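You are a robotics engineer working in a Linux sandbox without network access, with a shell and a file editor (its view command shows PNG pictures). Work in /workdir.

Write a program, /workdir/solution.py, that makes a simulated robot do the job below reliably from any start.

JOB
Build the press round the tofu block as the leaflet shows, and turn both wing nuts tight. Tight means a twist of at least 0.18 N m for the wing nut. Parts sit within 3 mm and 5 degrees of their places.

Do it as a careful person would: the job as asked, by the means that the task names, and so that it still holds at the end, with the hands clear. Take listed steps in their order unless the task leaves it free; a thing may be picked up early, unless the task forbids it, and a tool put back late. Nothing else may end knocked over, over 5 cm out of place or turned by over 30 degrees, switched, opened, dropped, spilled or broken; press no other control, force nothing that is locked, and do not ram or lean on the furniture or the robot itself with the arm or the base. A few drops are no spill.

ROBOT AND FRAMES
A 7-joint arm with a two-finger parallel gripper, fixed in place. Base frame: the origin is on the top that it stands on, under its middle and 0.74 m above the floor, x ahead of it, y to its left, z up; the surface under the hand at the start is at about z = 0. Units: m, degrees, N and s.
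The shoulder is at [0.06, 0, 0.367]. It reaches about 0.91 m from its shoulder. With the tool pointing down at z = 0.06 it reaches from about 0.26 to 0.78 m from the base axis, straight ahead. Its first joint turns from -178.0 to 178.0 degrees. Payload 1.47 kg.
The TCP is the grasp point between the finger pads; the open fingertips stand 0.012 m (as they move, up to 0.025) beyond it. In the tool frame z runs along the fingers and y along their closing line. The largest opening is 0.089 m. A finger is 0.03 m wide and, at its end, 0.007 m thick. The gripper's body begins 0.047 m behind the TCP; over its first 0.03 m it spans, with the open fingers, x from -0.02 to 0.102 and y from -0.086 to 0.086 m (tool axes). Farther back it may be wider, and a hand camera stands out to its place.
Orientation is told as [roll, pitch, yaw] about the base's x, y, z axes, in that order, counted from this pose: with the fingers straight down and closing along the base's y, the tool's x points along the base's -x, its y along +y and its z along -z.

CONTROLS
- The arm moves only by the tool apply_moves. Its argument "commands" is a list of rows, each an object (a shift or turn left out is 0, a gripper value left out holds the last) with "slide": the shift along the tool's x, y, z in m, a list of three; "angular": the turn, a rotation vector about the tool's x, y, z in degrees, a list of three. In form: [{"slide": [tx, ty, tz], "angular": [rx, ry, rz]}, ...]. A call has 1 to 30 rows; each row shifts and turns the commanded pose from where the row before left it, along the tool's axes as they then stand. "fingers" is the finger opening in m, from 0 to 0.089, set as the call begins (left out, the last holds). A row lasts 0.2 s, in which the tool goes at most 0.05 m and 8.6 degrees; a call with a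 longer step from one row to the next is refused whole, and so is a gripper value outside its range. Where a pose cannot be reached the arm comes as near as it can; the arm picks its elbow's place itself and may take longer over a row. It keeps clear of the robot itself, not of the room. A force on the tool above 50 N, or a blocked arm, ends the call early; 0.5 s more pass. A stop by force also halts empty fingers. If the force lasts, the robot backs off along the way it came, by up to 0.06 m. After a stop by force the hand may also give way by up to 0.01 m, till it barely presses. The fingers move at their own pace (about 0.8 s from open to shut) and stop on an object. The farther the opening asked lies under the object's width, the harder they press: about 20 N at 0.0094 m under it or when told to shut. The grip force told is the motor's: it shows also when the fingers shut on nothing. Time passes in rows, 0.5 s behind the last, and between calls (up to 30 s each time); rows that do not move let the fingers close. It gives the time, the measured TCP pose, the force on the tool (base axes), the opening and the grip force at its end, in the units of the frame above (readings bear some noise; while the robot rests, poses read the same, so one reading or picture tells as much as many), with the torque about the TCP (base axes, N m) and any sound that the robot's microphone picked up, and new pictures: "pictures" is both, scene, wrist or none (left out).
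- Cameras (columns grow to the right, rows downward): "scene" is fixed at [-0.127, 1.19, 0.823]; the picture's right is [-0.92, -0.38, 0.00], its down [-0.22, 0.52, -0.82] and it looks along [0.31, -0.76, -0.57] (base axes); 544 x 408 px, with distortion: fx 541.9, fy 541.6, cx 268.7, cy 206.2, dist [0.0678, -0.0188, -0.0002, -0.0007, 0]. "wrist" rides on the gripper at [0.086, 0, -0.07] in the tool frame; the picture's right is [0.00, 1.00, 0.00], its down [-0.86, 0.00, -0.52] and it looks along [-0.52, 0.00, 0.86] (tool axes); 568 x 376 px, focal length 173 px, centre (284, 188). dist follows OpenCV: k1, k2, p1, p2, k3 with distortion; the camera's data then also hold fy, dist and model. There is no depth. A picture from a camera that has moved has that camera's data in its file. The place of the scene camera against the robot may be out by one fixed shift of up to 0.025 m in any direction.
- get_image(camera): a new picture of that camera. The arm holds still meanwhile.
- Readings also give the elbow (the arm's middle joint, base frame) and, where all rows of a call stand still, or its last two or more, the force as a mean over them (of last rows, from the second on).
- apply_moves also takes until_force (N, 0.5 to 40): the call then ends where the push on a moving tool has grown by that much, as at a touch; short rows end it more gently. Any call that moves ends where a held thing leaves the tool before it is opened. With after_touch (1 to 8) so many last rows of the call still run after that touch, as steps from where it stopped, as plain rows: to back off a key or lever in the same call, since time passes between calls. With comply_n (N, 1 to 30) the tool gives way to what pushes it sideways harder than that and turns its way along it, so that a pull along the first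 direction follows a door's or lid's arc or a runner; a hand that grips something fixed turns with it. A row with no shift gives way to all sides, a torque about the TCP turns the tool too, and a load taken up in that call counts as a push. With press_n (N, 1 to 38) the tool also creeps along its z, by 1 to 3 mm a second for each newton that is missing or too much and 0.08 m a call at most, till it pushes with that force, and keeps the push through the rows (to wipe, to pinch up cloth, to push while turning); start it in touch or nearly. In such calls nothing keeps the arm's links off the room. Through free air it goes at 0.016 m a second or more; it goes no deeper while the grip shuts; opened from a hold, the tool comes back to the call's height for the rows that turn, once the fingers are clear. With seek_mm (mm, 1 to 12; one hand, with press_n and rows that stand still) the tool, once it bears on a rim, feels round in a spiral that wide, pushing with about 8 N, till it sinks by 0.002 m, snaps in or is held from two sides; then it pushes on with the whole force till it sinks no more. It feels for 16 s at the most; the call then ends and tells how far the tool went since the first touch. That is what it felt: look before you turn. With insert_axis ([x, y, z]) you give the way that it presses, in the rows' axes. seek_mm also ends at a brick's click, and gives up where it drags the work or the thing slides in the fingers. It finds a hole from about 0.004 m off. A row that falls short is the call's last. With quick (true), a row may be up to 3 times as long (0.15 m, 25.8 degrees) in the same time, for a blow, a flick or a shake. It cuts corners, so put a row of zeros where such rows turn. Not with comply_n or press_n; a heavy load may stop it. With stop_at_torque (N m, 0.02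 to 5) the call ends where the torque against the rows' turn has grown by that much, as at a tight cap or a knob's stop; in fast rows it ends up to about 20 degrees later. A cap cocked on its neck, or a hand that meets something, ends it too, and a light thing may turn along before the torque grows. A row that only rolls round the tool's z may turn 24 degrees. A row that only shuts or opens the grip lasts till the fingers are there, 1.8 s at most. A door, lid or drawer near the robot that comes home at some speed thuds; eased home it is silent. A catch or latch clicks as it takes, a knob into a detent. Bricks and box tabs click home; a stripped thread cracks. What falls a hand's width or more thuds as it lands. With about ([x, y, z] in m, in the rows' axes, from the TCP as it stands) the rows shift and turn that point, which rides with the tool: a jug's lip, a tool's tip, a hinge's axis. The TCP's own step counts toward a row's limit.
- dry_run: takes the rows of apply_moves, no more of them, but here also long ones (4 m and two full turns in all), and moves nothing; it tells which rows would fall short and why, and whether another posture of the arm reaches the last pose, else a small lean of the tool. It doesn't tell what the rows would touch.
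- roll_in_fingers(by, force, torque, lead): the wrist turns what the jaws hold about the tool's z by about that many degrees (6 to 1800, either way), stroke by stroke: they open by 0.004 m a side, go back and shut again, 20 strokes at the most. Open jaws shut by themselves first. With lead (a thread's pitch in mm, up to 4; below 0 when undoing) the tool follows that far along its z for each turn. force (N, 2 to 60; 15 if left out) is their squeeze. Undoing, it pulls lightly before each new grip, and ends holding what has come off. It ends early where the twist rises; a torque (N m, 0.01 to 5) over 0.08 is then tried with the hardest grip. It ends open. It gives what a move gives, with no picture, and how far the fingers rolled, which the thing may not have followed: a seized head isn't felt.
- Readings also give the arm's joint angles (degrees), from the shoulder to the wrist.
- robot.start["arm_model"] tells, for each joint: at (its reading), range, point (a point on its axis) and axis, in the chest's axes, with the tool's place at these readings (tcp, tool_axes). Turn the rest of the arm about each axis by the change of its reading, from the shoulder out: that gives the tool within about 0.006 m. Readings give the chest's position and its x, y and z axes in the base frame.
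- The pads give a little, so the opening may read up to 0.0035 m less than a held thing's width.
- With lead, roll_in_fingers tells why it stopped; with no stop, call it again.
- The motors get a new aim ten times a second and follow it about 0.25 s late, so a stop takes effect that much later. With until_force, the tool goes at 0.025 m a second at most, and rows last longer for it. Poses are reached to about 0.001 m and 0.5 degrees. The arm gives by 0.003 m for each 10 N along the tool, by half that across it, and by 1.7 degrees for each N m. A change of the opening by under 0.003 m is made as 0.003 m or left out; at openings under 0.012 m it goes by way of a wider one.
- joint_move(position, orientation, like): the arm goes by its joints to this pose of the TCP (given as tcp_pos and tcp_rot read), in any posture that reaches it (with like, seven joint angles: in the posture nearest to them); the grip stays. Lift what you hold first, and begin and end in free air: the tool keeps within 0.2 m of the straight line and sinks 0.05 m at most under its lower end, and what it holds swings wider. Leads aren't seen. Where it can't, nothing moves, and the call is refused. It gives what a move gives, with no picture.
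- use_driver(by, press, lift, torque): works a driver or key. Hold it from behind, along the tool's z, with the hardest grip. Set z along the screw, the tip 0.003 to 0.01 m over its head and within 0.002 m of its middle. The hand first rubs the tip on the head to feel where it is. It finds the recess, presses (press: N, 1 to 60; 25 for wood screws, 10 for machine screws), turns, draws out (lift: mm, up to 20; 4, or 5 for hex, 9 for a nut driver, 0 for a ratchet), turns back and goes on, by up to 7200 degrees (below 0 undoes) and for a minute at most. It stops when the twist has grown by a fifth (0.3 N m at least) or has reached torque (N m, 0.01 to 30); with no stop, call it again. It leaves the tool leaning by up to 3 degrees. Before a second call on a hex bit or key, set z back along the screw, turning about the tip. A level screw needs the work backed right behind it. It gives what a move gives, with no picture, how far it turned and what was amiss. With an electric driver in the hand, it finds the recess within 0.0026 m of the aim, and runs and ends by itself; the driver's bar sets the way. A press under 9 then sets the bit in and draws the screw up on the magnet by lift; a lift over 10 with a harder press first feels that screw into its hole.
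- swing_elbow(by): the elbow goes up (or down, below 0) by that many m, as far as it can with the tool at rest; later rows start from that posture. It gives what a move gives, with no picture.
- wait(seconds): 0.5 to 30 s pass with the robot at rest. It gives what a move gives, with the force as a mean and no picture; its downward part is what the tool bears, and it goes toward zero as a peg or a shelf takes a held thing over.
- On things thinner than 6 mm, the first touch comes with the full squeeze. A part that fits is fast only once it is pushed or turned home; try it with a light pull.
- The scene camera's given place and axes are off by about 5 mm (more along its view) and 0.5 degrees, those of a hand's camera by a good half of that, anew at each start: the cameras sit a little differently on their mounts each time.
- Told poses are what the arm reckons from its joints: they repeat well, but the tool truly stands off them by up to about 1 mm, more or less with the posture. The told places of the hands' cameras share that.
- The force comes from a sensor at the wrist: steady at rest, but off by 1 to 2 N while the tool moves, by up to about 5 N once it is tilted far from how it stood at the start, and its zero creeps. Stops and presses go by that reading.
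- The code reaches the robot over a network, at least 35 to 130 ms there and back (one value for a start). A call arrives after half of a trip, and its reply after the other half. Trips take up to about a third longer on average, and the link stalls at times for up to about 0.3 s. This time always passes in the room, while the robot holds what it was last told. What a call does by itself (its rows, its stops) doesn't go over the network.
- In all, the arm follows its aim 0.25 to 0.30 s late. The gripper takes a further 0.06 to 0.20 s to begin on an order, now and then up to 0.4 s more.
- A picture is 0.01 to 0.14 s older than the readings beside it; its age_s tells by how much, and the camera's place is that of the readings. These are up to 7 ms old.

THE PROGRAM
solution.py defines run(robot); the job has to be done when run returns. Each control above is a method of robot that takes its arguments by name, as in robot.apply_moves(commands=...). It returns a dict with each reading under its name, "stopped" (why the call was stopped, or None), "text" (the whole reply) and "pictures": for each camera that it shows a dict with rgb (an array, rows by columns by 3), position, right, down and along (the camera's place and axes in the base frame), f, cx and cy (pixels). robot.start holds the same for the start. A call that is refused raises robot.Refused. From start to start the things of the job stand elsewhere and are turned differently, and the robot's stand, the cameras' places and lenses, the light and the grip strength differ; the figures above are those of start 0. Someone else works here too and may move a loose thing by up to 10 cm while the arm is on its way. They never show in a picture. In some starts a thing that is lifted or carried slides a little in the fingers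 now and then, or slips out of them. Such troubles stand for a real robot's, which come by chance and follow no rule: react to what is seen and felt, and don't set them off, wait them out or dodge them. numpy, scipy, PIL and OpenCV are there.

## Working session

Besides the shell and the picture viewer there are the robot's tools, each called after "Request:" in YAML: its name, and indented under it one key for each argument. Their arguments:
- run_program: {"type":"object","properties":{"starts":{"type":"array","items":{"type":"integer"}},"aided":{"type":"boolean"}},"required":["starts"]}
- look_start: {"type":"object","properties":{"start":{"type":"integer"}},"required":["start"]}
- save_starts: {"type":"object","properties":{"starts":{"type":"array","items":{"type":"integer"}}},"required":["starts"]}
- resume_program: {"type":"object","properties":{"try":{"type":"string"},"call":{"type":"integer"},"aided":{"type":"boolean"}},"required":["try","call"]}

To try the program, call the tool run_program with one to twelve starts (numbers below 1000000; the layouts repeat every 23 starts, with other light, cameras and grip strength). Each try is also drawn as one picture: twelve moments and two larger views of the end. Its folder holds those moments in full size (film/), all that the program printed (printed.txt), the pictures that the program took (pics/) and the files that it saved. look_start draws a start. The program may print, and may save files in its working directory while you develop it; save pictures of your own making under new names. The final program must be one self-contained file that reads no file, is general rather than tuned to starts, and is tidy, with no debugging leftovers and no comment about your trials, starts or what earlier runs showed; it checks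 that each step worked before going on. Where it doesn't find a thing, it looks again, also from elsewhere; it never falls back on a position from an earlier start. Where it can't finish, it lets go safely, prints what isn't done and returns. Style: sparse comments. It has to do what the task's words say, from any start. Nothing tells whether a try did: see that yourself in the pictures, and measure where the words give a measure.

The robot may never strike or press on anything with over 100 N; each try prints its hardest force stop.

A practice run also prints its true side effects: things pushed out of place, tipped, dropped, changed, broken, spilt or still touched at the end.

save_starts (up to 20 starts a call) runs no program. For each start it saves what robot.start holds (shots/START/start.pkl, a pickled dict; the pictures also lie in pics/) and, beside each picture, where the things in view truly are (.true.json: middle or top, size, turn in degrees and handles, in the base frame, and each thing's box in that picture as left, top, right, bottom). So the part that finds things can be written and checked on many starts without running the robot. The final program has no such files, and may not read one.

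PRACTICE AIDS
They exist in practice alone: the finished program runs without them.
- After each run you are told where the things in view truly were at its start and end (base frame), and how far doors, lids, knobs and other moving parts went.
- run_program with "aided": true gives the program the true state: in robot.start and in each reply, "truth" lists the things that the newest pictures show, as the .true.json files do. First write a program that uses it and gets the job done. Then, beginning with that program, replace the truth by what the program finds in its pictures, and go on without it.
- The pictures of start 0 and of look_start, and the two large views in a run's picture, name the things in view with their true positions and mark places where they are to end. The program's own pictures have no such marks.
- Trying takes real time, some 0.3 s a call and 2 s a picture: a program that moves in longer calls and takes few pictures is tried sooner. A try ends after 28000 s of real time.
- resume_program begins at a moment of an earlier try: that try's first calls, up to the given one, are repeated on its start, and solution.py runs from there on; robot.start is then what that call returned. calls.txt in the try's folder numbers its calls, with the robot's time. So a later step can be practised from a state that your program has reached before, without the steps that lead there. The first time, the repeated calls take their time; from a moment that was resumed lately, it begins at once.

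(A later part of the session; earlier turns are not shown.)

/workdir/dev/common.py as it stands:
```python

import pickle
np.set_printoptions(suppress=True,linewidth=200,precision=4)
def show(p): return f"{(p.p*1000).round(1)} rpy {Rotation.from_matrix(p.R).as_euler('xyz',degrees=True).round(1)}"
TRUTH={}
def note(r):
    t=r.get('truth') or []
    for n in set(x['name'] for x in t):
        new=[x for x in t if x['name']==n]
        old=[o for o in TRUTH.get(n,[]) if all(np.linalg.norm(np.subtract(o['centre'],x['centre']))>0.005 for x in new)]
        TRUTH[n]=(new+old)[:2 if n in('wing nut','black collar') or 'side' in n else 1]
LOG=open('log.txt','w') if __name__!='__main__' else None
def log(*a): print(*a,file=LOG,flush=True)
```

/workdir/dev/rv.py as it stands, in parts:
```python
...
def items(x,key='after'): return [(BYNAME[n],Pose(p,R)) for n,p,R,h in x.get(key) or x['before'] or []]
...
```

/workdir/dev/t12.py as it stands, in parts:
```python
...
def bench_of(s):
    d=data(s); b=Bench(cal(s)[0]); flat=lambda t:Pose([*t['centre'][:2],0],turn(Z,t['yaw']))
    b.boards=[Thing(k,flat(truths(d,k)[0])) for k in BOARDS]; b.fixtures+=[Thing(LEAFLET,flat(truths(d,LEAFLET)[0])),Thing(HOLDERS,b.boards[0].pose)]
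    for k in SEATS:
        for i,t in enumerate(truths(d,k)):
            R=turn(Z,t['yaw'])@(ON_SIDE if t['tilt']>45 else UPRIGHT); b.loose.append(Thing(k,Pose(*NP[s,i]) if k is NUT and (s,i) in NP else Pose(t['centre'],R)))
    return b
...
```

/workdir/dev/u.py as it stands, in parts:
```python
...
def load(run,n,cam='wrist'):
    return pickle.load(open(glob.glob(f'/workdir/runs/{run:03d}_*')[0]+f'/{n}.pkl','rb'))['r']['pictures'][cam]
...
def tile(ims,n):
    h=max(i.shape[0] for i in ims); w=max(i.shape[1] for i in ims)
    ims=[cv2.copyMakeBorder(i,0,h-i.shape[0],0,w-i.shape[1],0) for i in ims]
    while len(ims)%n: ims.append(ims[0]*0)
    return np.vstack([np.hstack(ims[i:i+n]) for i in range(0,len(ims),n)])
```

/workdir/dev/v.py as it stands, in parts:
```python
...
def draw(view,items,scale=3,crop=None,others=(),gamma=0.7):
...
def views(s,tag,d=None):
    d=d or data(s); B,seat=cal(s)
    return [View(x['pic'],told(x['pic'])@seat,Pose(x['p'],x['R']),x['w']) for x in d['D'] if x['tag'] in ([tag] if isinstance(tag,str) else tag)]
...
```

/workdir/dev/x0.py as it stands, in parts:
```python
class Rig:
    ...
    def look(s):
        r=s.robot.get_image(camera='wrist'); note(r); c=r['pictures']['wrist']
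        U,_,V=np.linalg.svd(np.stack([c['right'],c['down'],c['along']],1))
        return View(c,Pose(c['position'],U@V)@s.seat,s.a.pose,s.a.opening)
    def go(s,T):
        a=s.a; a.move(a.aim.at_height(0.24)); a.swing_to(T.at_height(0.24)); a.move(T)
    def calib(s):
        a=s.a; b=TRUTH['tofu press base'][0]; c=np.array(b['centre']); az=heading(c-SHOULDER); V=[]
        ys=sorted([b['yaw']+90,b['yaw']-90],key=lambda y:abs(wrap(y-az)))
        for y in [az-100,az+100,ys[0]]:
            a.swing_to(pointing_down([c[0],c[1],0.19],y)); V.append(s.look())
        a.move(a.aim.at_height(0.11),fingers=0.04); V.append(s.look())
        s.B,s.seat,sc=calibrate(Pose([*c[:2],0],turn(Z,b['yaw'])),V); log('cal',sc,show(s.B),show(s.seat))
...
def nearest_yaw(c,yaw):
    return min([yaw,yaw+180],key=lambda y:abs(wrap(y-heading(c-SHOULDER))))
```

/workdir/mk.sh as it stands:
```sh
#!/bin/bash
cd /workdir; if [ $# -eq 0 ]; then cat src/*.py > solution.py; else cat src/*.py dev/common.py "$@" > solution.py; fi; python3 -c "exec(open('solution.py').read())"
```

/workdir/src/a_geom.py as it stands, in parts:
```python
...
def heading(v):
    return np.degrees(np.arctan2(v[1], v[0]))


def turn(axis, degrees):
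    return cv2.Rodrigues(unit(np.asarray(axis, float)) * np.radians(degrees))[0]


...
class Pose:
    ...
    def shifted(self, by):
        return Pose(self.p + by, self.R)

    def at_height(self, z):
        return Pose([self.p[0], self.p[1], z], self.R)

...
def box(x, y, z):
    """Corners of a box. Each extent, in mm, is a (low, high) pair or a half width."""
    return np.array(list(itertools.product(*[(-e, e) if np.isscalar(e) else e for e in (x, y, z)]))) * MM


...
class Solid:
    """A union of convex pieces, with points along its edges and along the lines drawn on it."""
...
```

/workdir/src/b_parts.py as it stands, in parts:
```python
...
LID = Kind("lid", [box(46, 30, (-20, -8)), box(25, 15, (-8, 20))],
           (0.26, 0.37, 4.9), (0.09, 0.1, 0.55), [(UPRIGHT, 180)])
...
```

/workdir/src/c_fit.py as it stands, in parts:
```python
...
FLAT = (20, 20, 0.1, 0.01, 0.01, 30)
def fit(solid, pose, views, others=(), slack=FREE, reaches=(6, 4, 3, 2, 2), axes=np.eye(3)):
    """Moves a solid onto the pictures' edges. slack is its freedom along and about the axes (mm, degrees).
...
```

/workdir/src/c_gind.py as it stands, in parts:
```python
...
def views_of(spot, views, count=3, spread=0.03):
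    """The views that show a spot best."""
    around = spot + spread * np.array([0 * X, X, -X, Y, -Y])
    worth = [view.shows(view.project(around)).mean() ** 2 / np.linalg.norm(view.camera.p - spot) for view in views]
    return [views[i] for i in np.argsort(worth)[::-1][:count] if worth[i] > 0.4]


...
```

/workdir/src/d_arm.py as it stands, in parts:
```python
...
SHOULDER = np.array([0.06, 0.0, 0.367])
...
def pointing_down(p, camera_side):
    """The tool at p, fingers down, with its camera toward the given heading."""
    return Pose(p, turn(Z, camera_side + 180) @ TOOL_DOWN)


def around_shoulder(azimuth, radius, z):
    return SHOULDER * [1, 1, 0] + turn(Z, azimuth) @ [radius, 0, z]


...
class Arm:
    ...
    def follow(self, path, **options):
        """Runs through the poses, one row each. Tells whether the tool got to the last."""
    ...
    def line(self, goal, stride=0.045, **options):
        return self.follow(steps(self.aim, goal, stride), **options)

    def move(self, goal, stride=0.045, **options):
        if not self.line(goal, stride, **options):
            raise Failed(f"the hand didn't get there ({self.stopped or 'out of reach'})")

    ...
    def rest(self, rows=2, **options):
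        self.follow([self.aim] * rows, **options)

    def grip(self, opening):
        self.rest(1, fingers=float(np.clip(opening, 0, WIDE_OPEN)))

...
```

View /workdir/tmp/n.png

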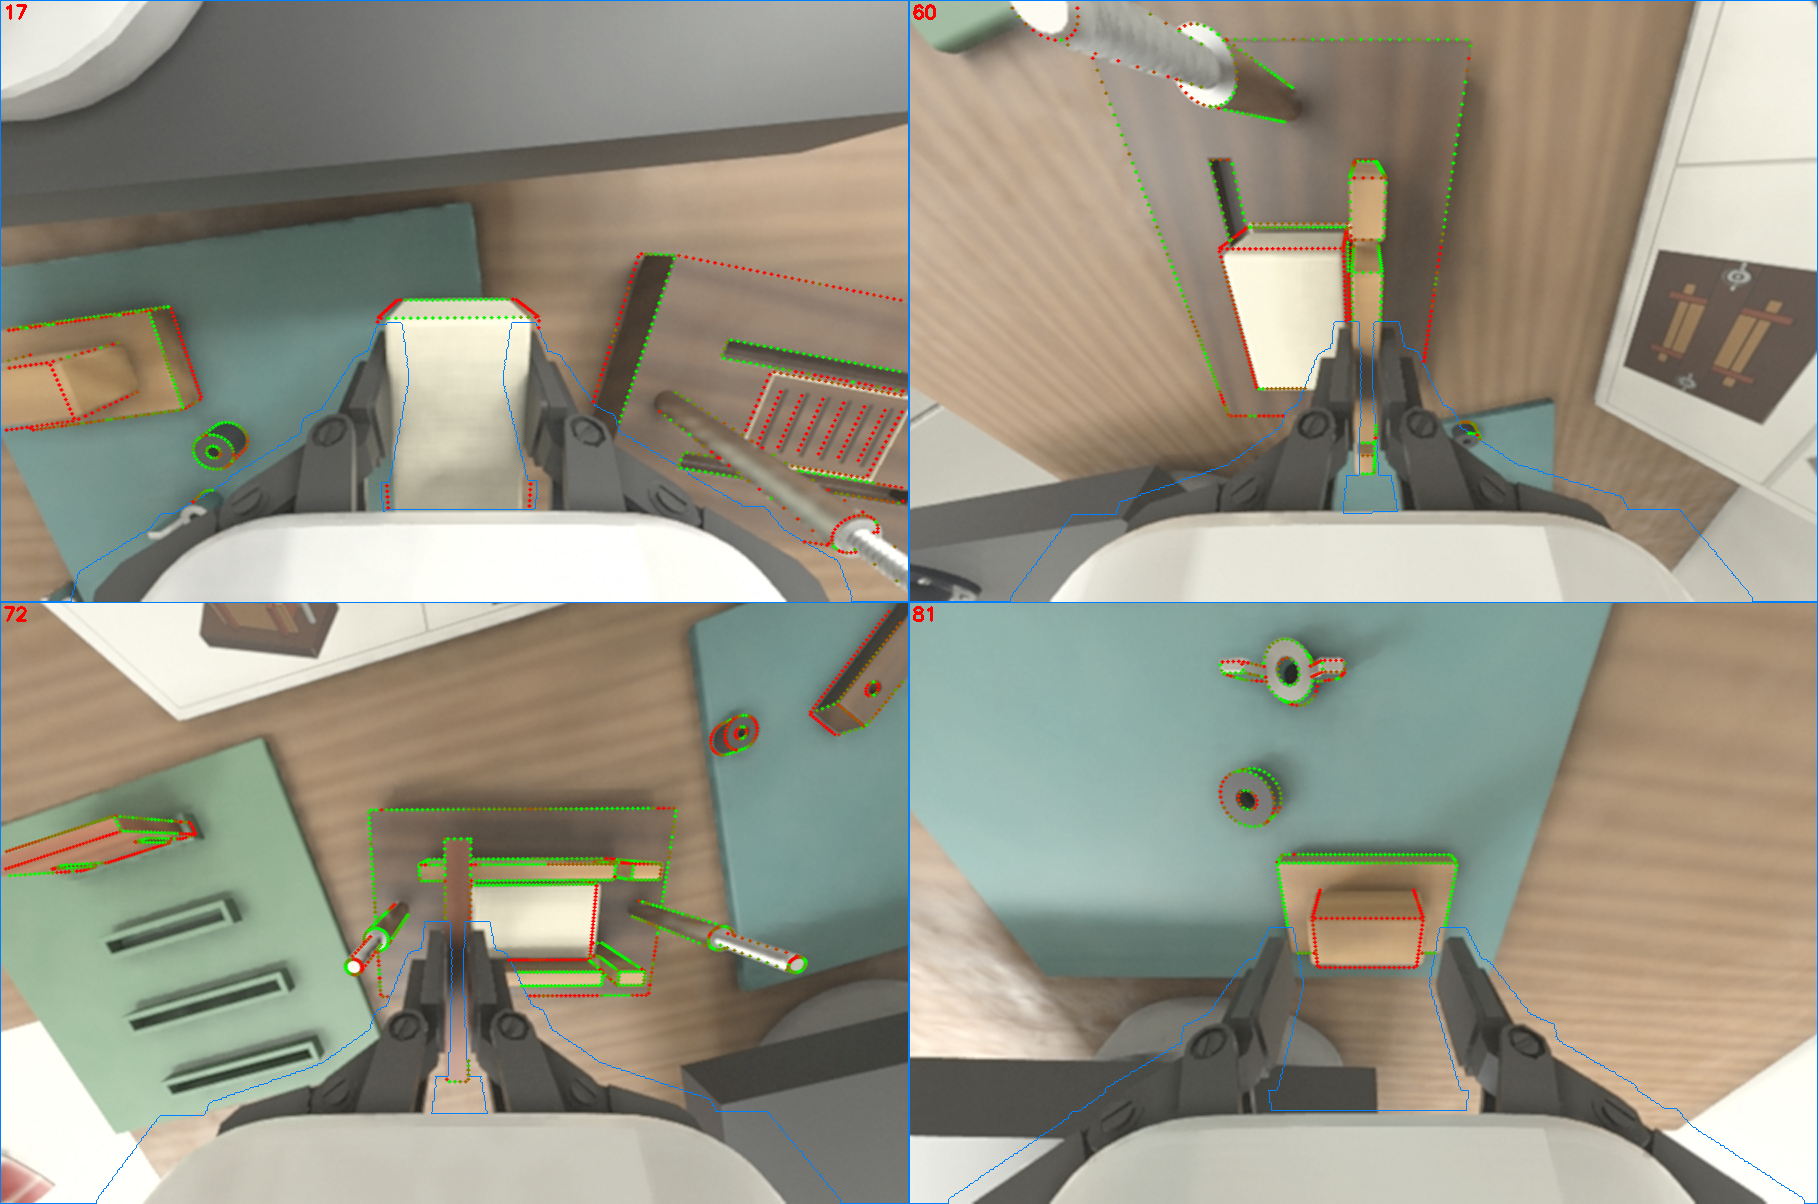

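```bash
cd /workdir/dev && export OMP_NUM_THREADS=1 OPENBLAS_NUM_THREADS=1 && cat > t18.py <<'E'
from t12 import *
R={}
ims=[]
for s in range(0,23,2):
    b=bench_of(s); V=views(s,['press lid','high press lid']); th=[t for t in b.loose if t.kind is LID][0]
    P,_=fit(LID,th.pose,V,(),FLAT)
    for hy in (13,14,15,16,17,18):
      for hx in (27,28,29):
        S=Solid([box(46,30,(-20,-8)),box(hx,hy,(-8,20))]); R.setdefault((hx,hy),[]).append(fit(S,P,V,(),FLAT,(2,2))[1])
    ims.append(draw(views_of(P.p,V)[0],[(Solid([box(46,30,(-20,-8)),box(28,15,(-8,20))]),P)],2,300))
for k,v in R.items(): print(k,np.mean(v).round(3),end='; ')
cv2.imwrite('/workdir/tmp/n.png',tile(ims,4))
E
python3 t18.py
cat > e8.py <<'E'
def run(robot):
    s=Rig(robot); a=s.a; s.calib()
    s.go(pointing_down(s.B.p*0.5+around_shoulder(heading(s.B.p-SHOULDER)-50,0.36,0)*0.5+0.24*Z,heading(s.B.p-SHOULDER))); s.look()
    t=TRUTH['tofu block'][0]; c=np.array(t['centre']); P=Pose(c,turn(Z,t['yaw']))
    s.go(pointing_down(c+0.09*Z,nearest_yaw(c,t['yaw']))); a.grip(0.068); s.look()
    t=TRUTH['tofu block'][0]; c=np.array(t['centre']); P=Pose(c,turn(Z,t['yaw']))
    G=pointing_down(P.p+0.012*Z,nearest_yaw(c,heading(P.x))); a.line(G.shifted(0.07*Z))
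    a.line(G,until_force=5)
    def q(): return f"{a.opening*1000:.1f}/{a.squeeze}"+('!' if a.stopped else '')+('T' if 'thud' in a.reply['text'] else '')
    for w in [0.0495,0.0495,0.0495,0.047,0.047,0.047,0.045,0.045]:
        o=[]
        a.grip(w); o.append(q())
        for i in range(3): a.rest(1); o.append(q())
        a.line(G.shifted(0.016*Z),0.004); o.append('up '+q())
        for st in 0.015,0.03:
            a.follow([G.shifted((0.016+st*k)*Z) for k in (1,2,1,0)]); o.append(q())
        s.look(); o.append(str(TRUTH['tofu block'][0]['centre'][2])+' '+str(TRUTH['tofu block'][0]['tilt'])+' '+str(TRUTH['tofu block'][0]['size']))
        a.line(G,0.004,until_force=4); a.grip(0.068); a.line(G); log(w,*o)
    a.move(a.aim.at_height(0.2))
E
cd ..; ./mk.sh dev/x0.py dev/e8.py; cut -c1-200 runs/010*/log.txt | head -30
```

```text
cal 0.7256147314497337 [ 337.9 -216.8    0. ] rpy [ -0.    0.  -90.1] [ 0.5 -1.4 10.2] rpy [-0.2  0.1  0. ]
down t 25.7 [ 190.7 -417.9   41.8] rpy [ 179.9    0.2 -161.8] w 0.072 g 0.0 F [0.1 0.  0.3] T [0.01 0.02 0.  ] None []
grip 0.052 t 26.7 [ 191.  -418.4   42.3] rpy [-180.     0.2 -161.8] w 0.0508 g 3.5 F [0.3 0.2 0.9] T [ 0.    0.08 -0.01] None []
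grip 0.052 t 28.0 [ 191.  -418.4   42.3] rpy [-180.     0.2 -161.8] w 0.0508 g 3.7 F [0.3 0.5 1.3] T [0.01 0.02 0.  ] None []
  lifted t 30.3 [ 191.1 -418.3   47.1] rpy [-180.     0.2 -161.8] w 0.0508 g 2.8 F [ 0.1  0.4 -1.9] T [-0.06  0.01  0.  ] None []
    [0.19, -0.418, 0.033]
grip 0.051 t 49.5 [ 190.7 -418.    42.3] rpy [-180.     0.2 -161.8] w 0.0516 g 2.5 F [0.  0.1 1. ] T [-0.04  0.02  0.02] None []
grip 0.051 t 50.7 [ 190.7 -418.    42.3] rpy [-180.     0.2 -161.8] w 0.0516 g 2.4 F [0. 0. 1.] T [0.03 0.01 0.01] None []
  lifted t 53.0 [ 190.7 -417.9   47.2] rpy [-180.     0.2 -161.8] w 0.0516 g 1.9 F [ 0.1  0.1 -1.7] T [-0.01  0.02  0.01] None []
    [0.19, -0.418, 0.033]
grip 0.05 t 72.2 [ 191.2 -418.    42.7] rpy [ 179.9    0.2 -161.8] w 0.0508 g 3.4 F [0.  0.9 3.2] T [0.04 0.06 0.01] None []
grip 0.05 t 73.5 [ 191.2 -418.    42.7] rpy [ 179.9    0.2 -161.8] w 0.0512 g 3.4 F [-0.1  0.7  2.8] T [0.04 0.03 0.01] None []
  lifted t 75.8 [ 191.2 -418.1   47.3] rpy [ 179.9    0.2 -161.8] w 0.0508 g 2.5 F [ 0.2  0.3 -1.6] T [-0.04  0.04  0.  ] None []
    [0.19, -0.418, 0.033]
grip 0.049 t 95.7 [ 190.9 -417.9   42.2] rpy [ 179.9    0.3 -161.8] w 0.0492 g 0.0 F [0.  0.  0.6] T [0.   0.   0.01] None []
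grip 0.049 t 96.3 [ 190.9 -418.1   42. ] rpy [ 179.9    0.2 -161.8] w 0.0508 g 6.4 F [ 0.2 -0.4  1.8] T [0.05 0.06 0.03] stopped in row 1: the held thing left the tool; the commanded pose is now the m
  lifted t 98.6 [ 190.8 -418.1   48.1] rpy [ 179.9    0.2 -161.8] w 0.05 g 3.5 F [ 0.3 -0.1 -1.6] T [0.02 0.04 0.01] None []
    [0.19, -0.418, 0.034]
grip 0.048 t 118.2 [ 191.2 -418.7   43. ] rpy [ 179.9    0.3 -161.8] w 0.0496 g 4.7 F [ 0.  -0.5  1.1] T [-0.06  0.01  0.  ] None []
grip 0.048 t 119.4 [ 191.2 -418.7   43. ] rpy [ 179.9    0.3 -161.8] w 0.0496 g 4.9 F [ 0.1 -0.6  1.7] T [-0.05 -0.06  0.02] None []
  lifted t 121.7 [ 190.9 -418.3   47.5] rpy [ 179.9    0.2 -161.8] w 0.0492 g 3.6 F [ 0.2 -0.1 -1.6] T [0.01 0.03 0.  ] None []
    [0.19, -0.418, 0.032]
grip 0.046 t 142.1 [ 190.8 -418.2   42.4] rpy [ 179.8    0.2 -161.8] w 0.0472 g 2.4 F [-0.1  0.   0.2] T [0.08 0.05 0.01] None []
grip 0.046 t 143.4 [ 190.8 -418.2   42.3] rpy [ 179.8    0.2 -161.8] w 0.0476 g 4.9 F [-0.4  0.1  0.2] T [ 0.09 -0.03  0.02] None []
  lifted t 145.7 [ 190.6 -417.9   47.9] rpy [ 179.8    0.2 -161.8] w 0.0472 g 5.0 F [ 0.  -0.1 -1.4] T [0.01 0.   0.01] None []
    [0.19, -0.418, 0.034]Traceback (most recent call last):
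  File "/workdir/dev/t18.py", line 6, in <module>
    P,_=fit(LID,th.pose,V,(),FLAT)
        ~~~^^^^^^^^^^^^^^^^^^^^^^^
  File "<string>", line 388, in fit
ValueError: not enough values to unpack (expected 6, got 0)
```

View /workdir/tmp/n.png

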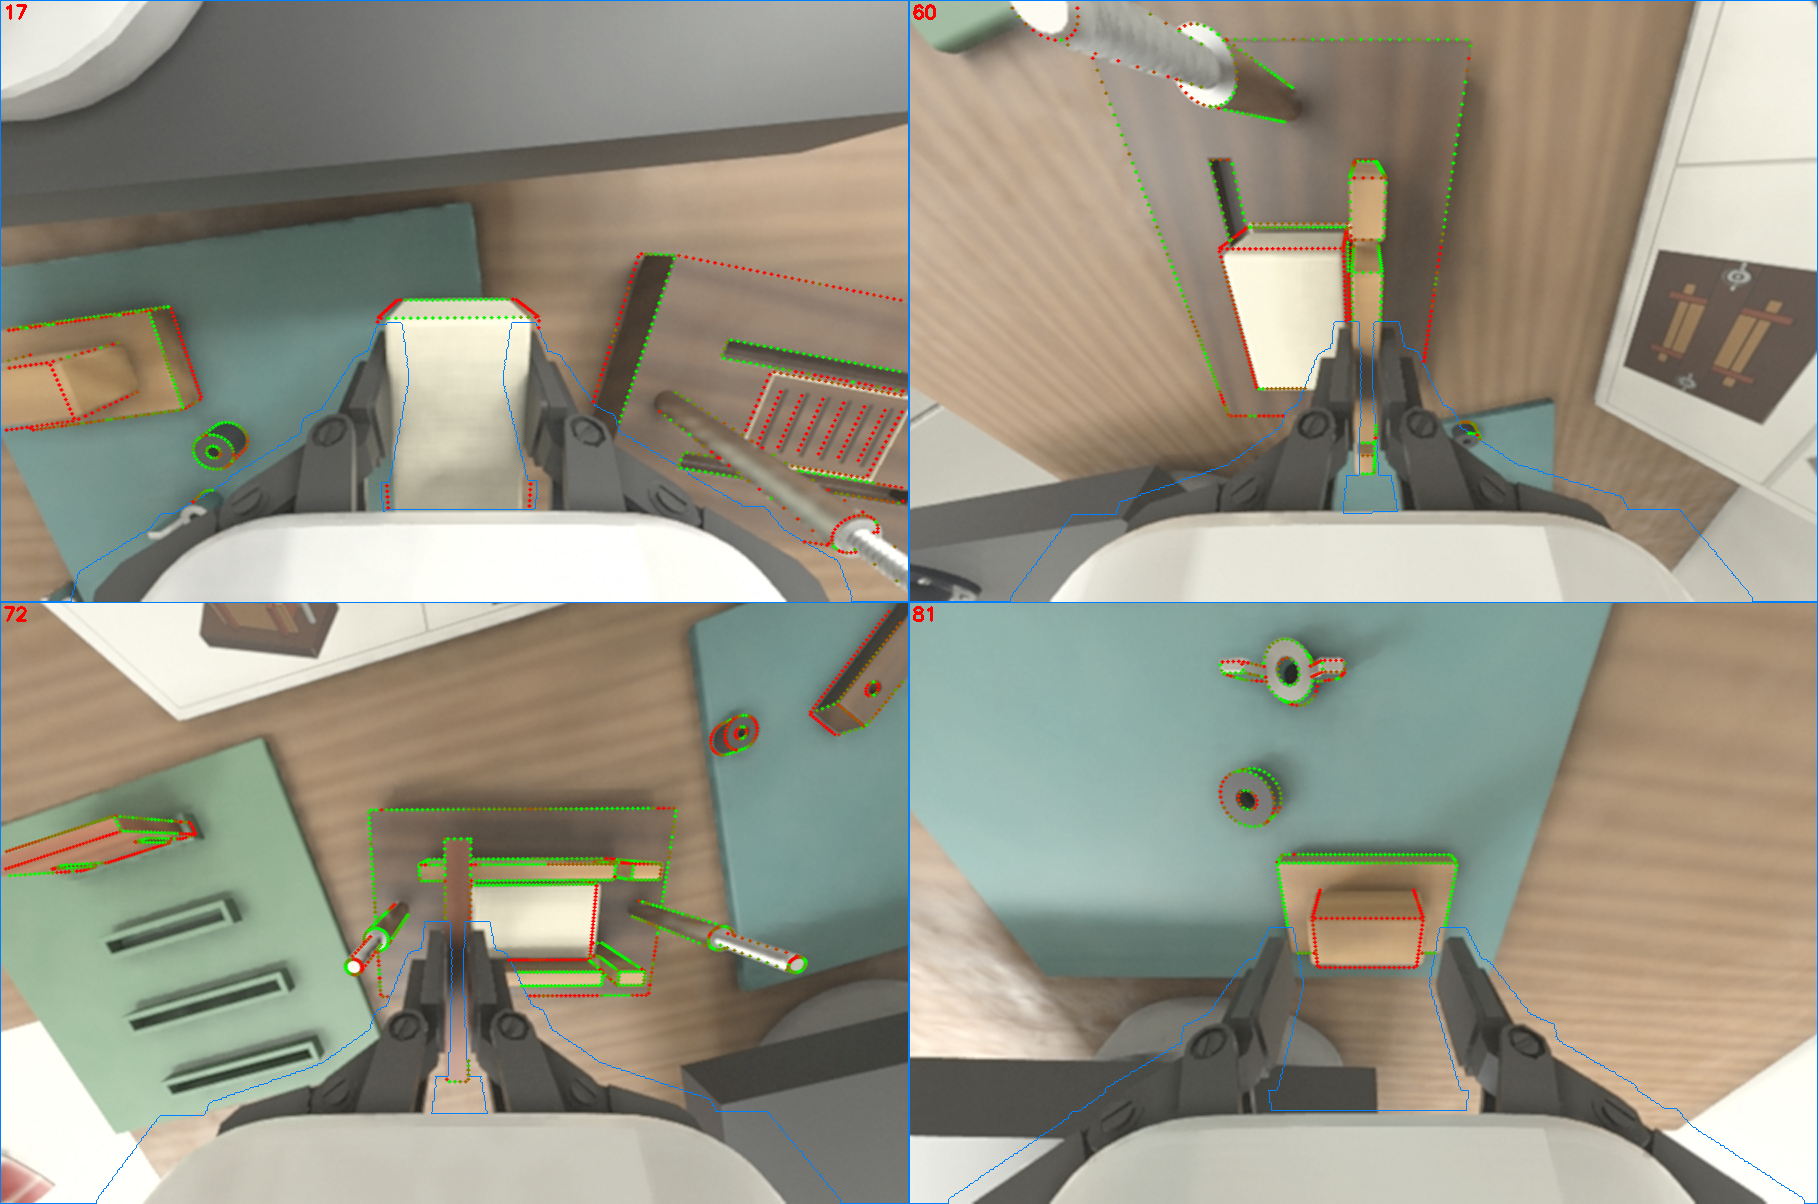

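Request:
run_program:
  starts: [15,19,22]
  aided: true

```text
start 15: the program crashed; ended at 17 s after 14 calls; force stops 0; side effects: none; picture: runs/014_start15/film.png
truly, at the start (base frame, m): tofu press base middle [0.34, -0.319, 0.07], turned 179.0 degrees; tofu block middle [0.113, -0.218, 0.028], turned 179.0 degrees; long mould side middle [0.67, -0.198, 0.041], turned -180.0 degrees; short mould side middle [0.67, -0.348, 0.037], turned -180.0 degrees; black collar middle [0.152, -0.389, 0.016], turned -175.0 degrees; long mould side middle [0.67, -0.273, 0.041], turned -180.0 degrees; short mould side middle [0.67, -0.423, 0.037], turned -180.0 degrees; black collar middle [-0.062, -0.456, 0.016], turned -151.0 degrees; press lid middle [-0.091, -0.237, 0.03], turned -163.0 degrees; press bar middle [0.042, -0.487, 0.017], turned 69.0 degrees; wing nut middle [0.073, -0.316, 0.019], turned -93.0 degrees; wing nut middle [-0.039, -0.386, 0.019], turned -115.0 degrees; tofu press leaflet middle [0.381, -0.595, 0.133], turned -179.0 degrees; teal board middle [0.037, -0.312, 0.005], turned 179.0 degrees
truly, at the end (base frame, m): tofu press base middle [0.34, -0.319, 0.07], turned 179.0 degrees; tofu block middle [0.113, -0.218, 0.028], turned 179.0 degrees; long mould side middle [0.67, -0.198, 0.041], turned -180.0 degrees; short mould side middle [0.67, -0.348, 0.037], turned -180.0 degrees; black collar middle [0.152, -0.389, 0.016], turned -175.0 degrees; long mould side middle [0.67, -0.273, 0.041], turned -180.0 degrees; short mould side middle [0.67, -0.423, 0.037], turned -180.0 degrees; black collar middle [-0.062, -0.456, 0.016], turned -151.0 degrees; press lid middle [-0.091, -0.237, 0.03], turned -163.0 degrees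; press bar middle [0.042, -0.487, 0.017], turned 69.0 degrees; wing nut middle [0.073, -0.316, 0.019], turned -93.0 degrees; wing nut middle [-0.039, -0.386, 0.019], turned -115.0 degrees; teal board middle [0.037, -0.312, 0.005], turned 179.0 degrees; tofu press leaflet middle [0.381, -0.595, 0.133], turned -179.0 degrees
Traceback (most recent call last):
  File "solution.py", line 648, in swing_to
    self._read(self.robot.joint_move(position=goal.p.tolist(), orientation=angles.tolist(),
               ~~~~~~~~~~~~~~~~~~~~~^^^^^^^^^^^^^^^^^^^^^^^^^^^^^^^^^^^^^^^^^^^^^^^^^^^^^^^
Refused: it found no way there; nothing moved

During handling of the above exception, another exception occurred:

Traceback (most recent call last):
  File "solution.py", line 1341, in run
    s.go(pointing_down(c+0.09*Z,nearest_yaw(c,t['yaw']))); a.grip(0.068); s.look()
    ~~~~^^^^^^^^^^^^^^^^^^^^^^^^^^^^^^^^^^^^^^^^^^^^^^^^^
  File "solution.py", line 1325, in go
    a=s.a; a.move(a.aim.at_height(0.24)); a.swing_to(T.at_height(0.24)); a.move(T)
                                          ~~~~~~~~~~^^^^^^^^^^^^^^^^^^^
  File "solution.py", line 651, in swing_to
    raise Failed(f"the arm can't go there ({refusal})")
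<run_path>.Failed: the arm can't go there (it found no way there; nothing moved)

start 19: the program crashed; ended at 22 s after 14 calls; force stops 0; side effects: none; picture: runs/014_start19/film.png
truly, at the start (base frame, m): tofu press base middle [0.456, 0.058, 0.07], turned -148.0 degrees; tofu block middle [0.273, -0.065, 0.028], turned 39.0 degrees; long mould side middle [0.614, 0.334, 0.041], turned -135.0 degrees; short mould side middle [0.72, 0.228, 0.037], turned -135.0 degrees; black collar middle [0.39, -0.113, 0.016], turned -118.0 degrees; long mould side middle [0.667, 0.281, 0.041], turned -135.0 degrees; short mould side middle [0.773, 0.174, 0.037], turned -135.0 degrees; black collar middle [0.321, -0.171, 0.016], turned -42.0 degrees; press lid middle [0.095, -0.228, 0.03], turned 28.0 degrees; press bar middle [0.316, -0.253, 0.018], turned -136.0 degrees; wing nut middle [0.281, -0.207, 0.019], turned -172.0 degrees; wing nut middle [0.203, -0.349, 0.019], turned -86.0 degrees; green board middle [0.709, 0.266, 0.011], turned -135.0 degrees
truly, at the end (base frame, m): tofu press base middle [0.456, 0.058, 0.07], turned -148.0 degrees; tofu block middle [0.273, -0.065, 0.028], turned 39.0 degrees; long mould side middle [0.614, 0.334, 0.041], turned -135.0 degrees; short mould side middle [0.72, 0.228, 0.037], turned -135.0 degrees; black collar middle [0.39, -0.113, 0.016], turned -118.0 degrees; long mould side middle [0.667, 0.281, 0.041], turned -135.0 degrees; short mould side middle [0.773, 0.174, 0.037], turned -135.0 degrees; black collar middle [0.321, -0.171, 0.016], turned -42.0 degrees; press lid middle [0.095, -0.228, 0.03], turned 28.0 degrees; press bar middle [0.316, -0.253, 0.018], turned -136.0 degrees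; wing nut middle [0.281, -0.207, 0.019], turned -172.0 degrees; wing nut middle [0.203, -0.349, 0.019], turned -86.0 degrees; teal board middle [0.247, -0.181, 0.005], turned -136.0 degrees; tofu press leaflet middle [0.684, -0.147, 0.133], turned -135.0 degrees
Traceback (most recent call last):
  File "solution.py", line 648, in swing_to
    self._read(self.robot.joint_move(position=goal.p.tolist(), orientation=angles.tolist(),
               ~~~~~~~~~~~~~~~~~~~~~^^^^^^^^^^^^^^^^^^^^^^^^^^^^^^^^^^^^^^^^^^^^^^^^^^^^^^^
Refused: it found no way there; nothing moved

During handling of the above exception, another exception occurred:

Traceback (most recent call last):
  File "solution.py", line 1341, in run
    s.go(pointing_down(c+0.09*Z,nearest_yaw(c,t['yaw']))); a.grip(0.068); s.look()
    ~~~~^^^^^^^^^^^^^^^^^^^^^^^^^^^^^^^^^^^^^^^^^^^^^^^^^
  File "solution.py", line 1325, in go
    a=s.a; a.move(a.aim.at_height(0.24)); a.swing_to(T.at_height(0.24)); a.move(T)
                                          ~~~~~~~~~~^^^^^^^^^^^^^^^^^^^
  File "solution.py", line 651, in swing_to
    raise Failed(f"the arm can't go there ({refusal})")
<run_path>.Failed: the arm can't go there (it found no way there; nothing moved)

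start 22: the program ran to its end; ended at 127 s after 108 calls; force stops 0; side effects: none; picture: runs/014_start22/film.png
truly, at the start (base frame, m): tofu press base middle [0.486, 0.042, 0.07], turned -136.0 degrees; tofu block middle [0.274, -0.019, 0.028], turned 29.0 degrees; long mould side middle [0.614, 0.334, 0.041], turned -135.0 degrees; short mould side middle [0.72, 0.228, 0.037], turned -135.0 degrees; black collar middle [0.402, -0.086, 0.016], turned -46.0 degrees; long mould side middle [0.667, 0.281, 0.041], turned -135.0 degrees; short mould side middle [0.773, 0.174, 0.037], turned -135.0 degrees; black collar middle [0.289, -0.138, 0.016], turned -138.0 degrees; press lid middle [0.197, -0.124, 0.03], turned -110.0 degrees; press bar middle [0.317, -0.276, 0.018], turned -166.0 degrees; wing nut middle [0.247, -0.191, 0.019], turned 100.0 degrees; wing nut middle [0.139, -0.286, 0.009], turned -130.0 degrees; tofu press leaflet middle [0.679, -0.159, 0.133], turned -136.0 degrees; teal board middle [0.253, -0.158, 0.005], turned -138.0 degrees
truly, at the end (base frame, m): tofu press base middle [0.486, 0.042, 0.07], turned -136.0 degrees; tofu block middle [0.273, -0.019, 0.028], turned 29.0 degrees; long mould side middle [0.614, 0.334, 0.041], turned -135.0 degrees; short mould side middle [0.72, 0.228, 0.037], turned -135.0 degrees; black collar middle [0.402, -0.086, 0.016], turned -46.0 degrees; long mould side middle [0.667, 0.281, 0.041], turned -135.0 degrees; short mould side middle [0.773, 0.174, 0.037], turned -135.0 degrees; black collar middle [0.289, -0.138, 0.016], turned -138.0 degrees; press lid middle [0.197, -0.124, 0.03], turned -110.0 degrees; press bar middle [0.317, -0.276, 0.018], turned -166.0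 degrees; wing nut middle [0.248, -0.194, 0.019], turned 100.0 degrees; teal board middle [0.253, -0.158, 0.005], turned -138.0 degrees; tofu press leaflet middle [0.679, -0.159, 0.133], turned -136.0 degrees
```

```bash
cd /workdir/dev && export OMP_NUM_THREADS=1 OPENBLAS_NUM_THREADS=1 && cat ../runs/014_start22/log.txt; sed -i 's/^    P,_=fit(LID/    if len(V)<2: continue\n    P,_=fit(LID/' t18.py; python3 t18.py; grep -n "def fk" -A14 *.py | head -30; python3 -c "
import pickle,glob
print(pickle.load(open(glob.glob('/workdir/shots/0/start.pkl')[0],'rb'))['arm_model'])"
```

```text
cal 0.694012079150725 [486.8  42.2  -0. ] rpy [   0.    -0.  -135.9] [ 2.4  3.1 -0.6] rpy [ 0.4 -0.2 -0.2]
0.0495 50.8/3.3 50.8/3.5 50.8/3.2 50.8/3.3 up 50.8/2.4 50.8/2.8 50.8/2.9 0.044 0 [0.088, 0.056, 0.036]
0.0495 51.1/3.5 50.8/3.0 50.8/3.0 50.8/2.8 up 50.8/2.5 50.8/2.5 50.8/2.9 0.044 0 [0.088, 0.056, 0.036]
0.0495 51.1/0.3 50.4/0.0 51.8/4.9! 50.8/3.0 up 50.8/3.3 50.8/2.5 50.8/2.8 0.044 0 [0.088, 0.056, 0.036]
0.047 49.0/5.4 49.0/5.3 49.0/4.7 49.0/5.0 up 49.0/4.8 49.0/4.9 49.0/4.9 0.044 0 [0.088, 0.056, 0.036]
0.047 49.0/5.5 49.0/4.8 49.0/4.5 49.0/4.8 up 48.2/4.2 48.2/5.0 49.0/4.5 0.045 0 [0.088, 0.056, 0.036]
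0.047 49.0/5.5 49.0/5.8 49.0/4.9 49.0/5.5 up 48.2/4.8 48.2/5.0 48.2/4.9 0.043 0 [0.088, 0.056, 0.036]
0.045 47.5/7.1 47.5/6.8 47.5/7.3 47.5/7.6 up 47.2/6.8 47.2/6.7 47.2/6.9 0.043 0 [0.088, 0.056, 0.036]
0.045 47.5/6.7 47.5/6.8 47.5/6.9 47.5/6.9 up 47.5/6.4 47.5/5.9 47.5/6.2 0.043 0 [0.088, 0.056, 0.036]
(27, 13) 0.62; (28, 13) 0.601; (29, 13) 0.57; (27, 14) 0.612; (28, 14) 0.575; (29, 14) 0.541; (27, 15) 0.555; (28, 15) 0.516; (29, 15) 0.492; (27, 16) 0.569; (28, 16) 0.53; (29, 16) 0.508; (27, 17) 0.56; (28, 17) 0.521; (29, 17) 0.497; (27, 18) 0.548; (28, 18) 0.51; (29, 18) 0.478; {'at': [54.16, -18.71, 7.16, 140.2, 2.62, 58.34, -120.39], 'range': [[-175.0, 175.0], [-116.0, 118.0], [-175.0, 175.0], [-3.0, 181.0], [-175.0, 175.0], [-95.0, 178.0], [-175.0, 175.0]], 'point': [[0.06, 0.0, 0.0], [0.06, 0.0, 0.0], [0.005, -0.0762, 0.2776], [0.0286, -0.0323, 0.2943], [0.1939, 0.2559, 0.1807], [0.1939, 0.2559, 0.1807], [0.2325, 0.3215, 0.0838]], 'axis': [[0.0, 0.0, 1.0], [-0.8107, 0.5855, 0.0], [-0.1878, -0.26, 0.9472], [-0.8735, 0.4852, -0.04], [0.4318, 0.7341, -0.524], [-0.8623, 0.5064, -0.001], [0.0014, 0.0004, -1.0]], 'slides': [False, False, False, False, False, False, False], 'tcp': [0.2327, 0.3215, -0.066], 'tool_axes': [[-1.0, 0.0007, -0.0014], [0.0007, 1.0, 0.0004], [0.0014, 0.0004, -1.0]]}
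```

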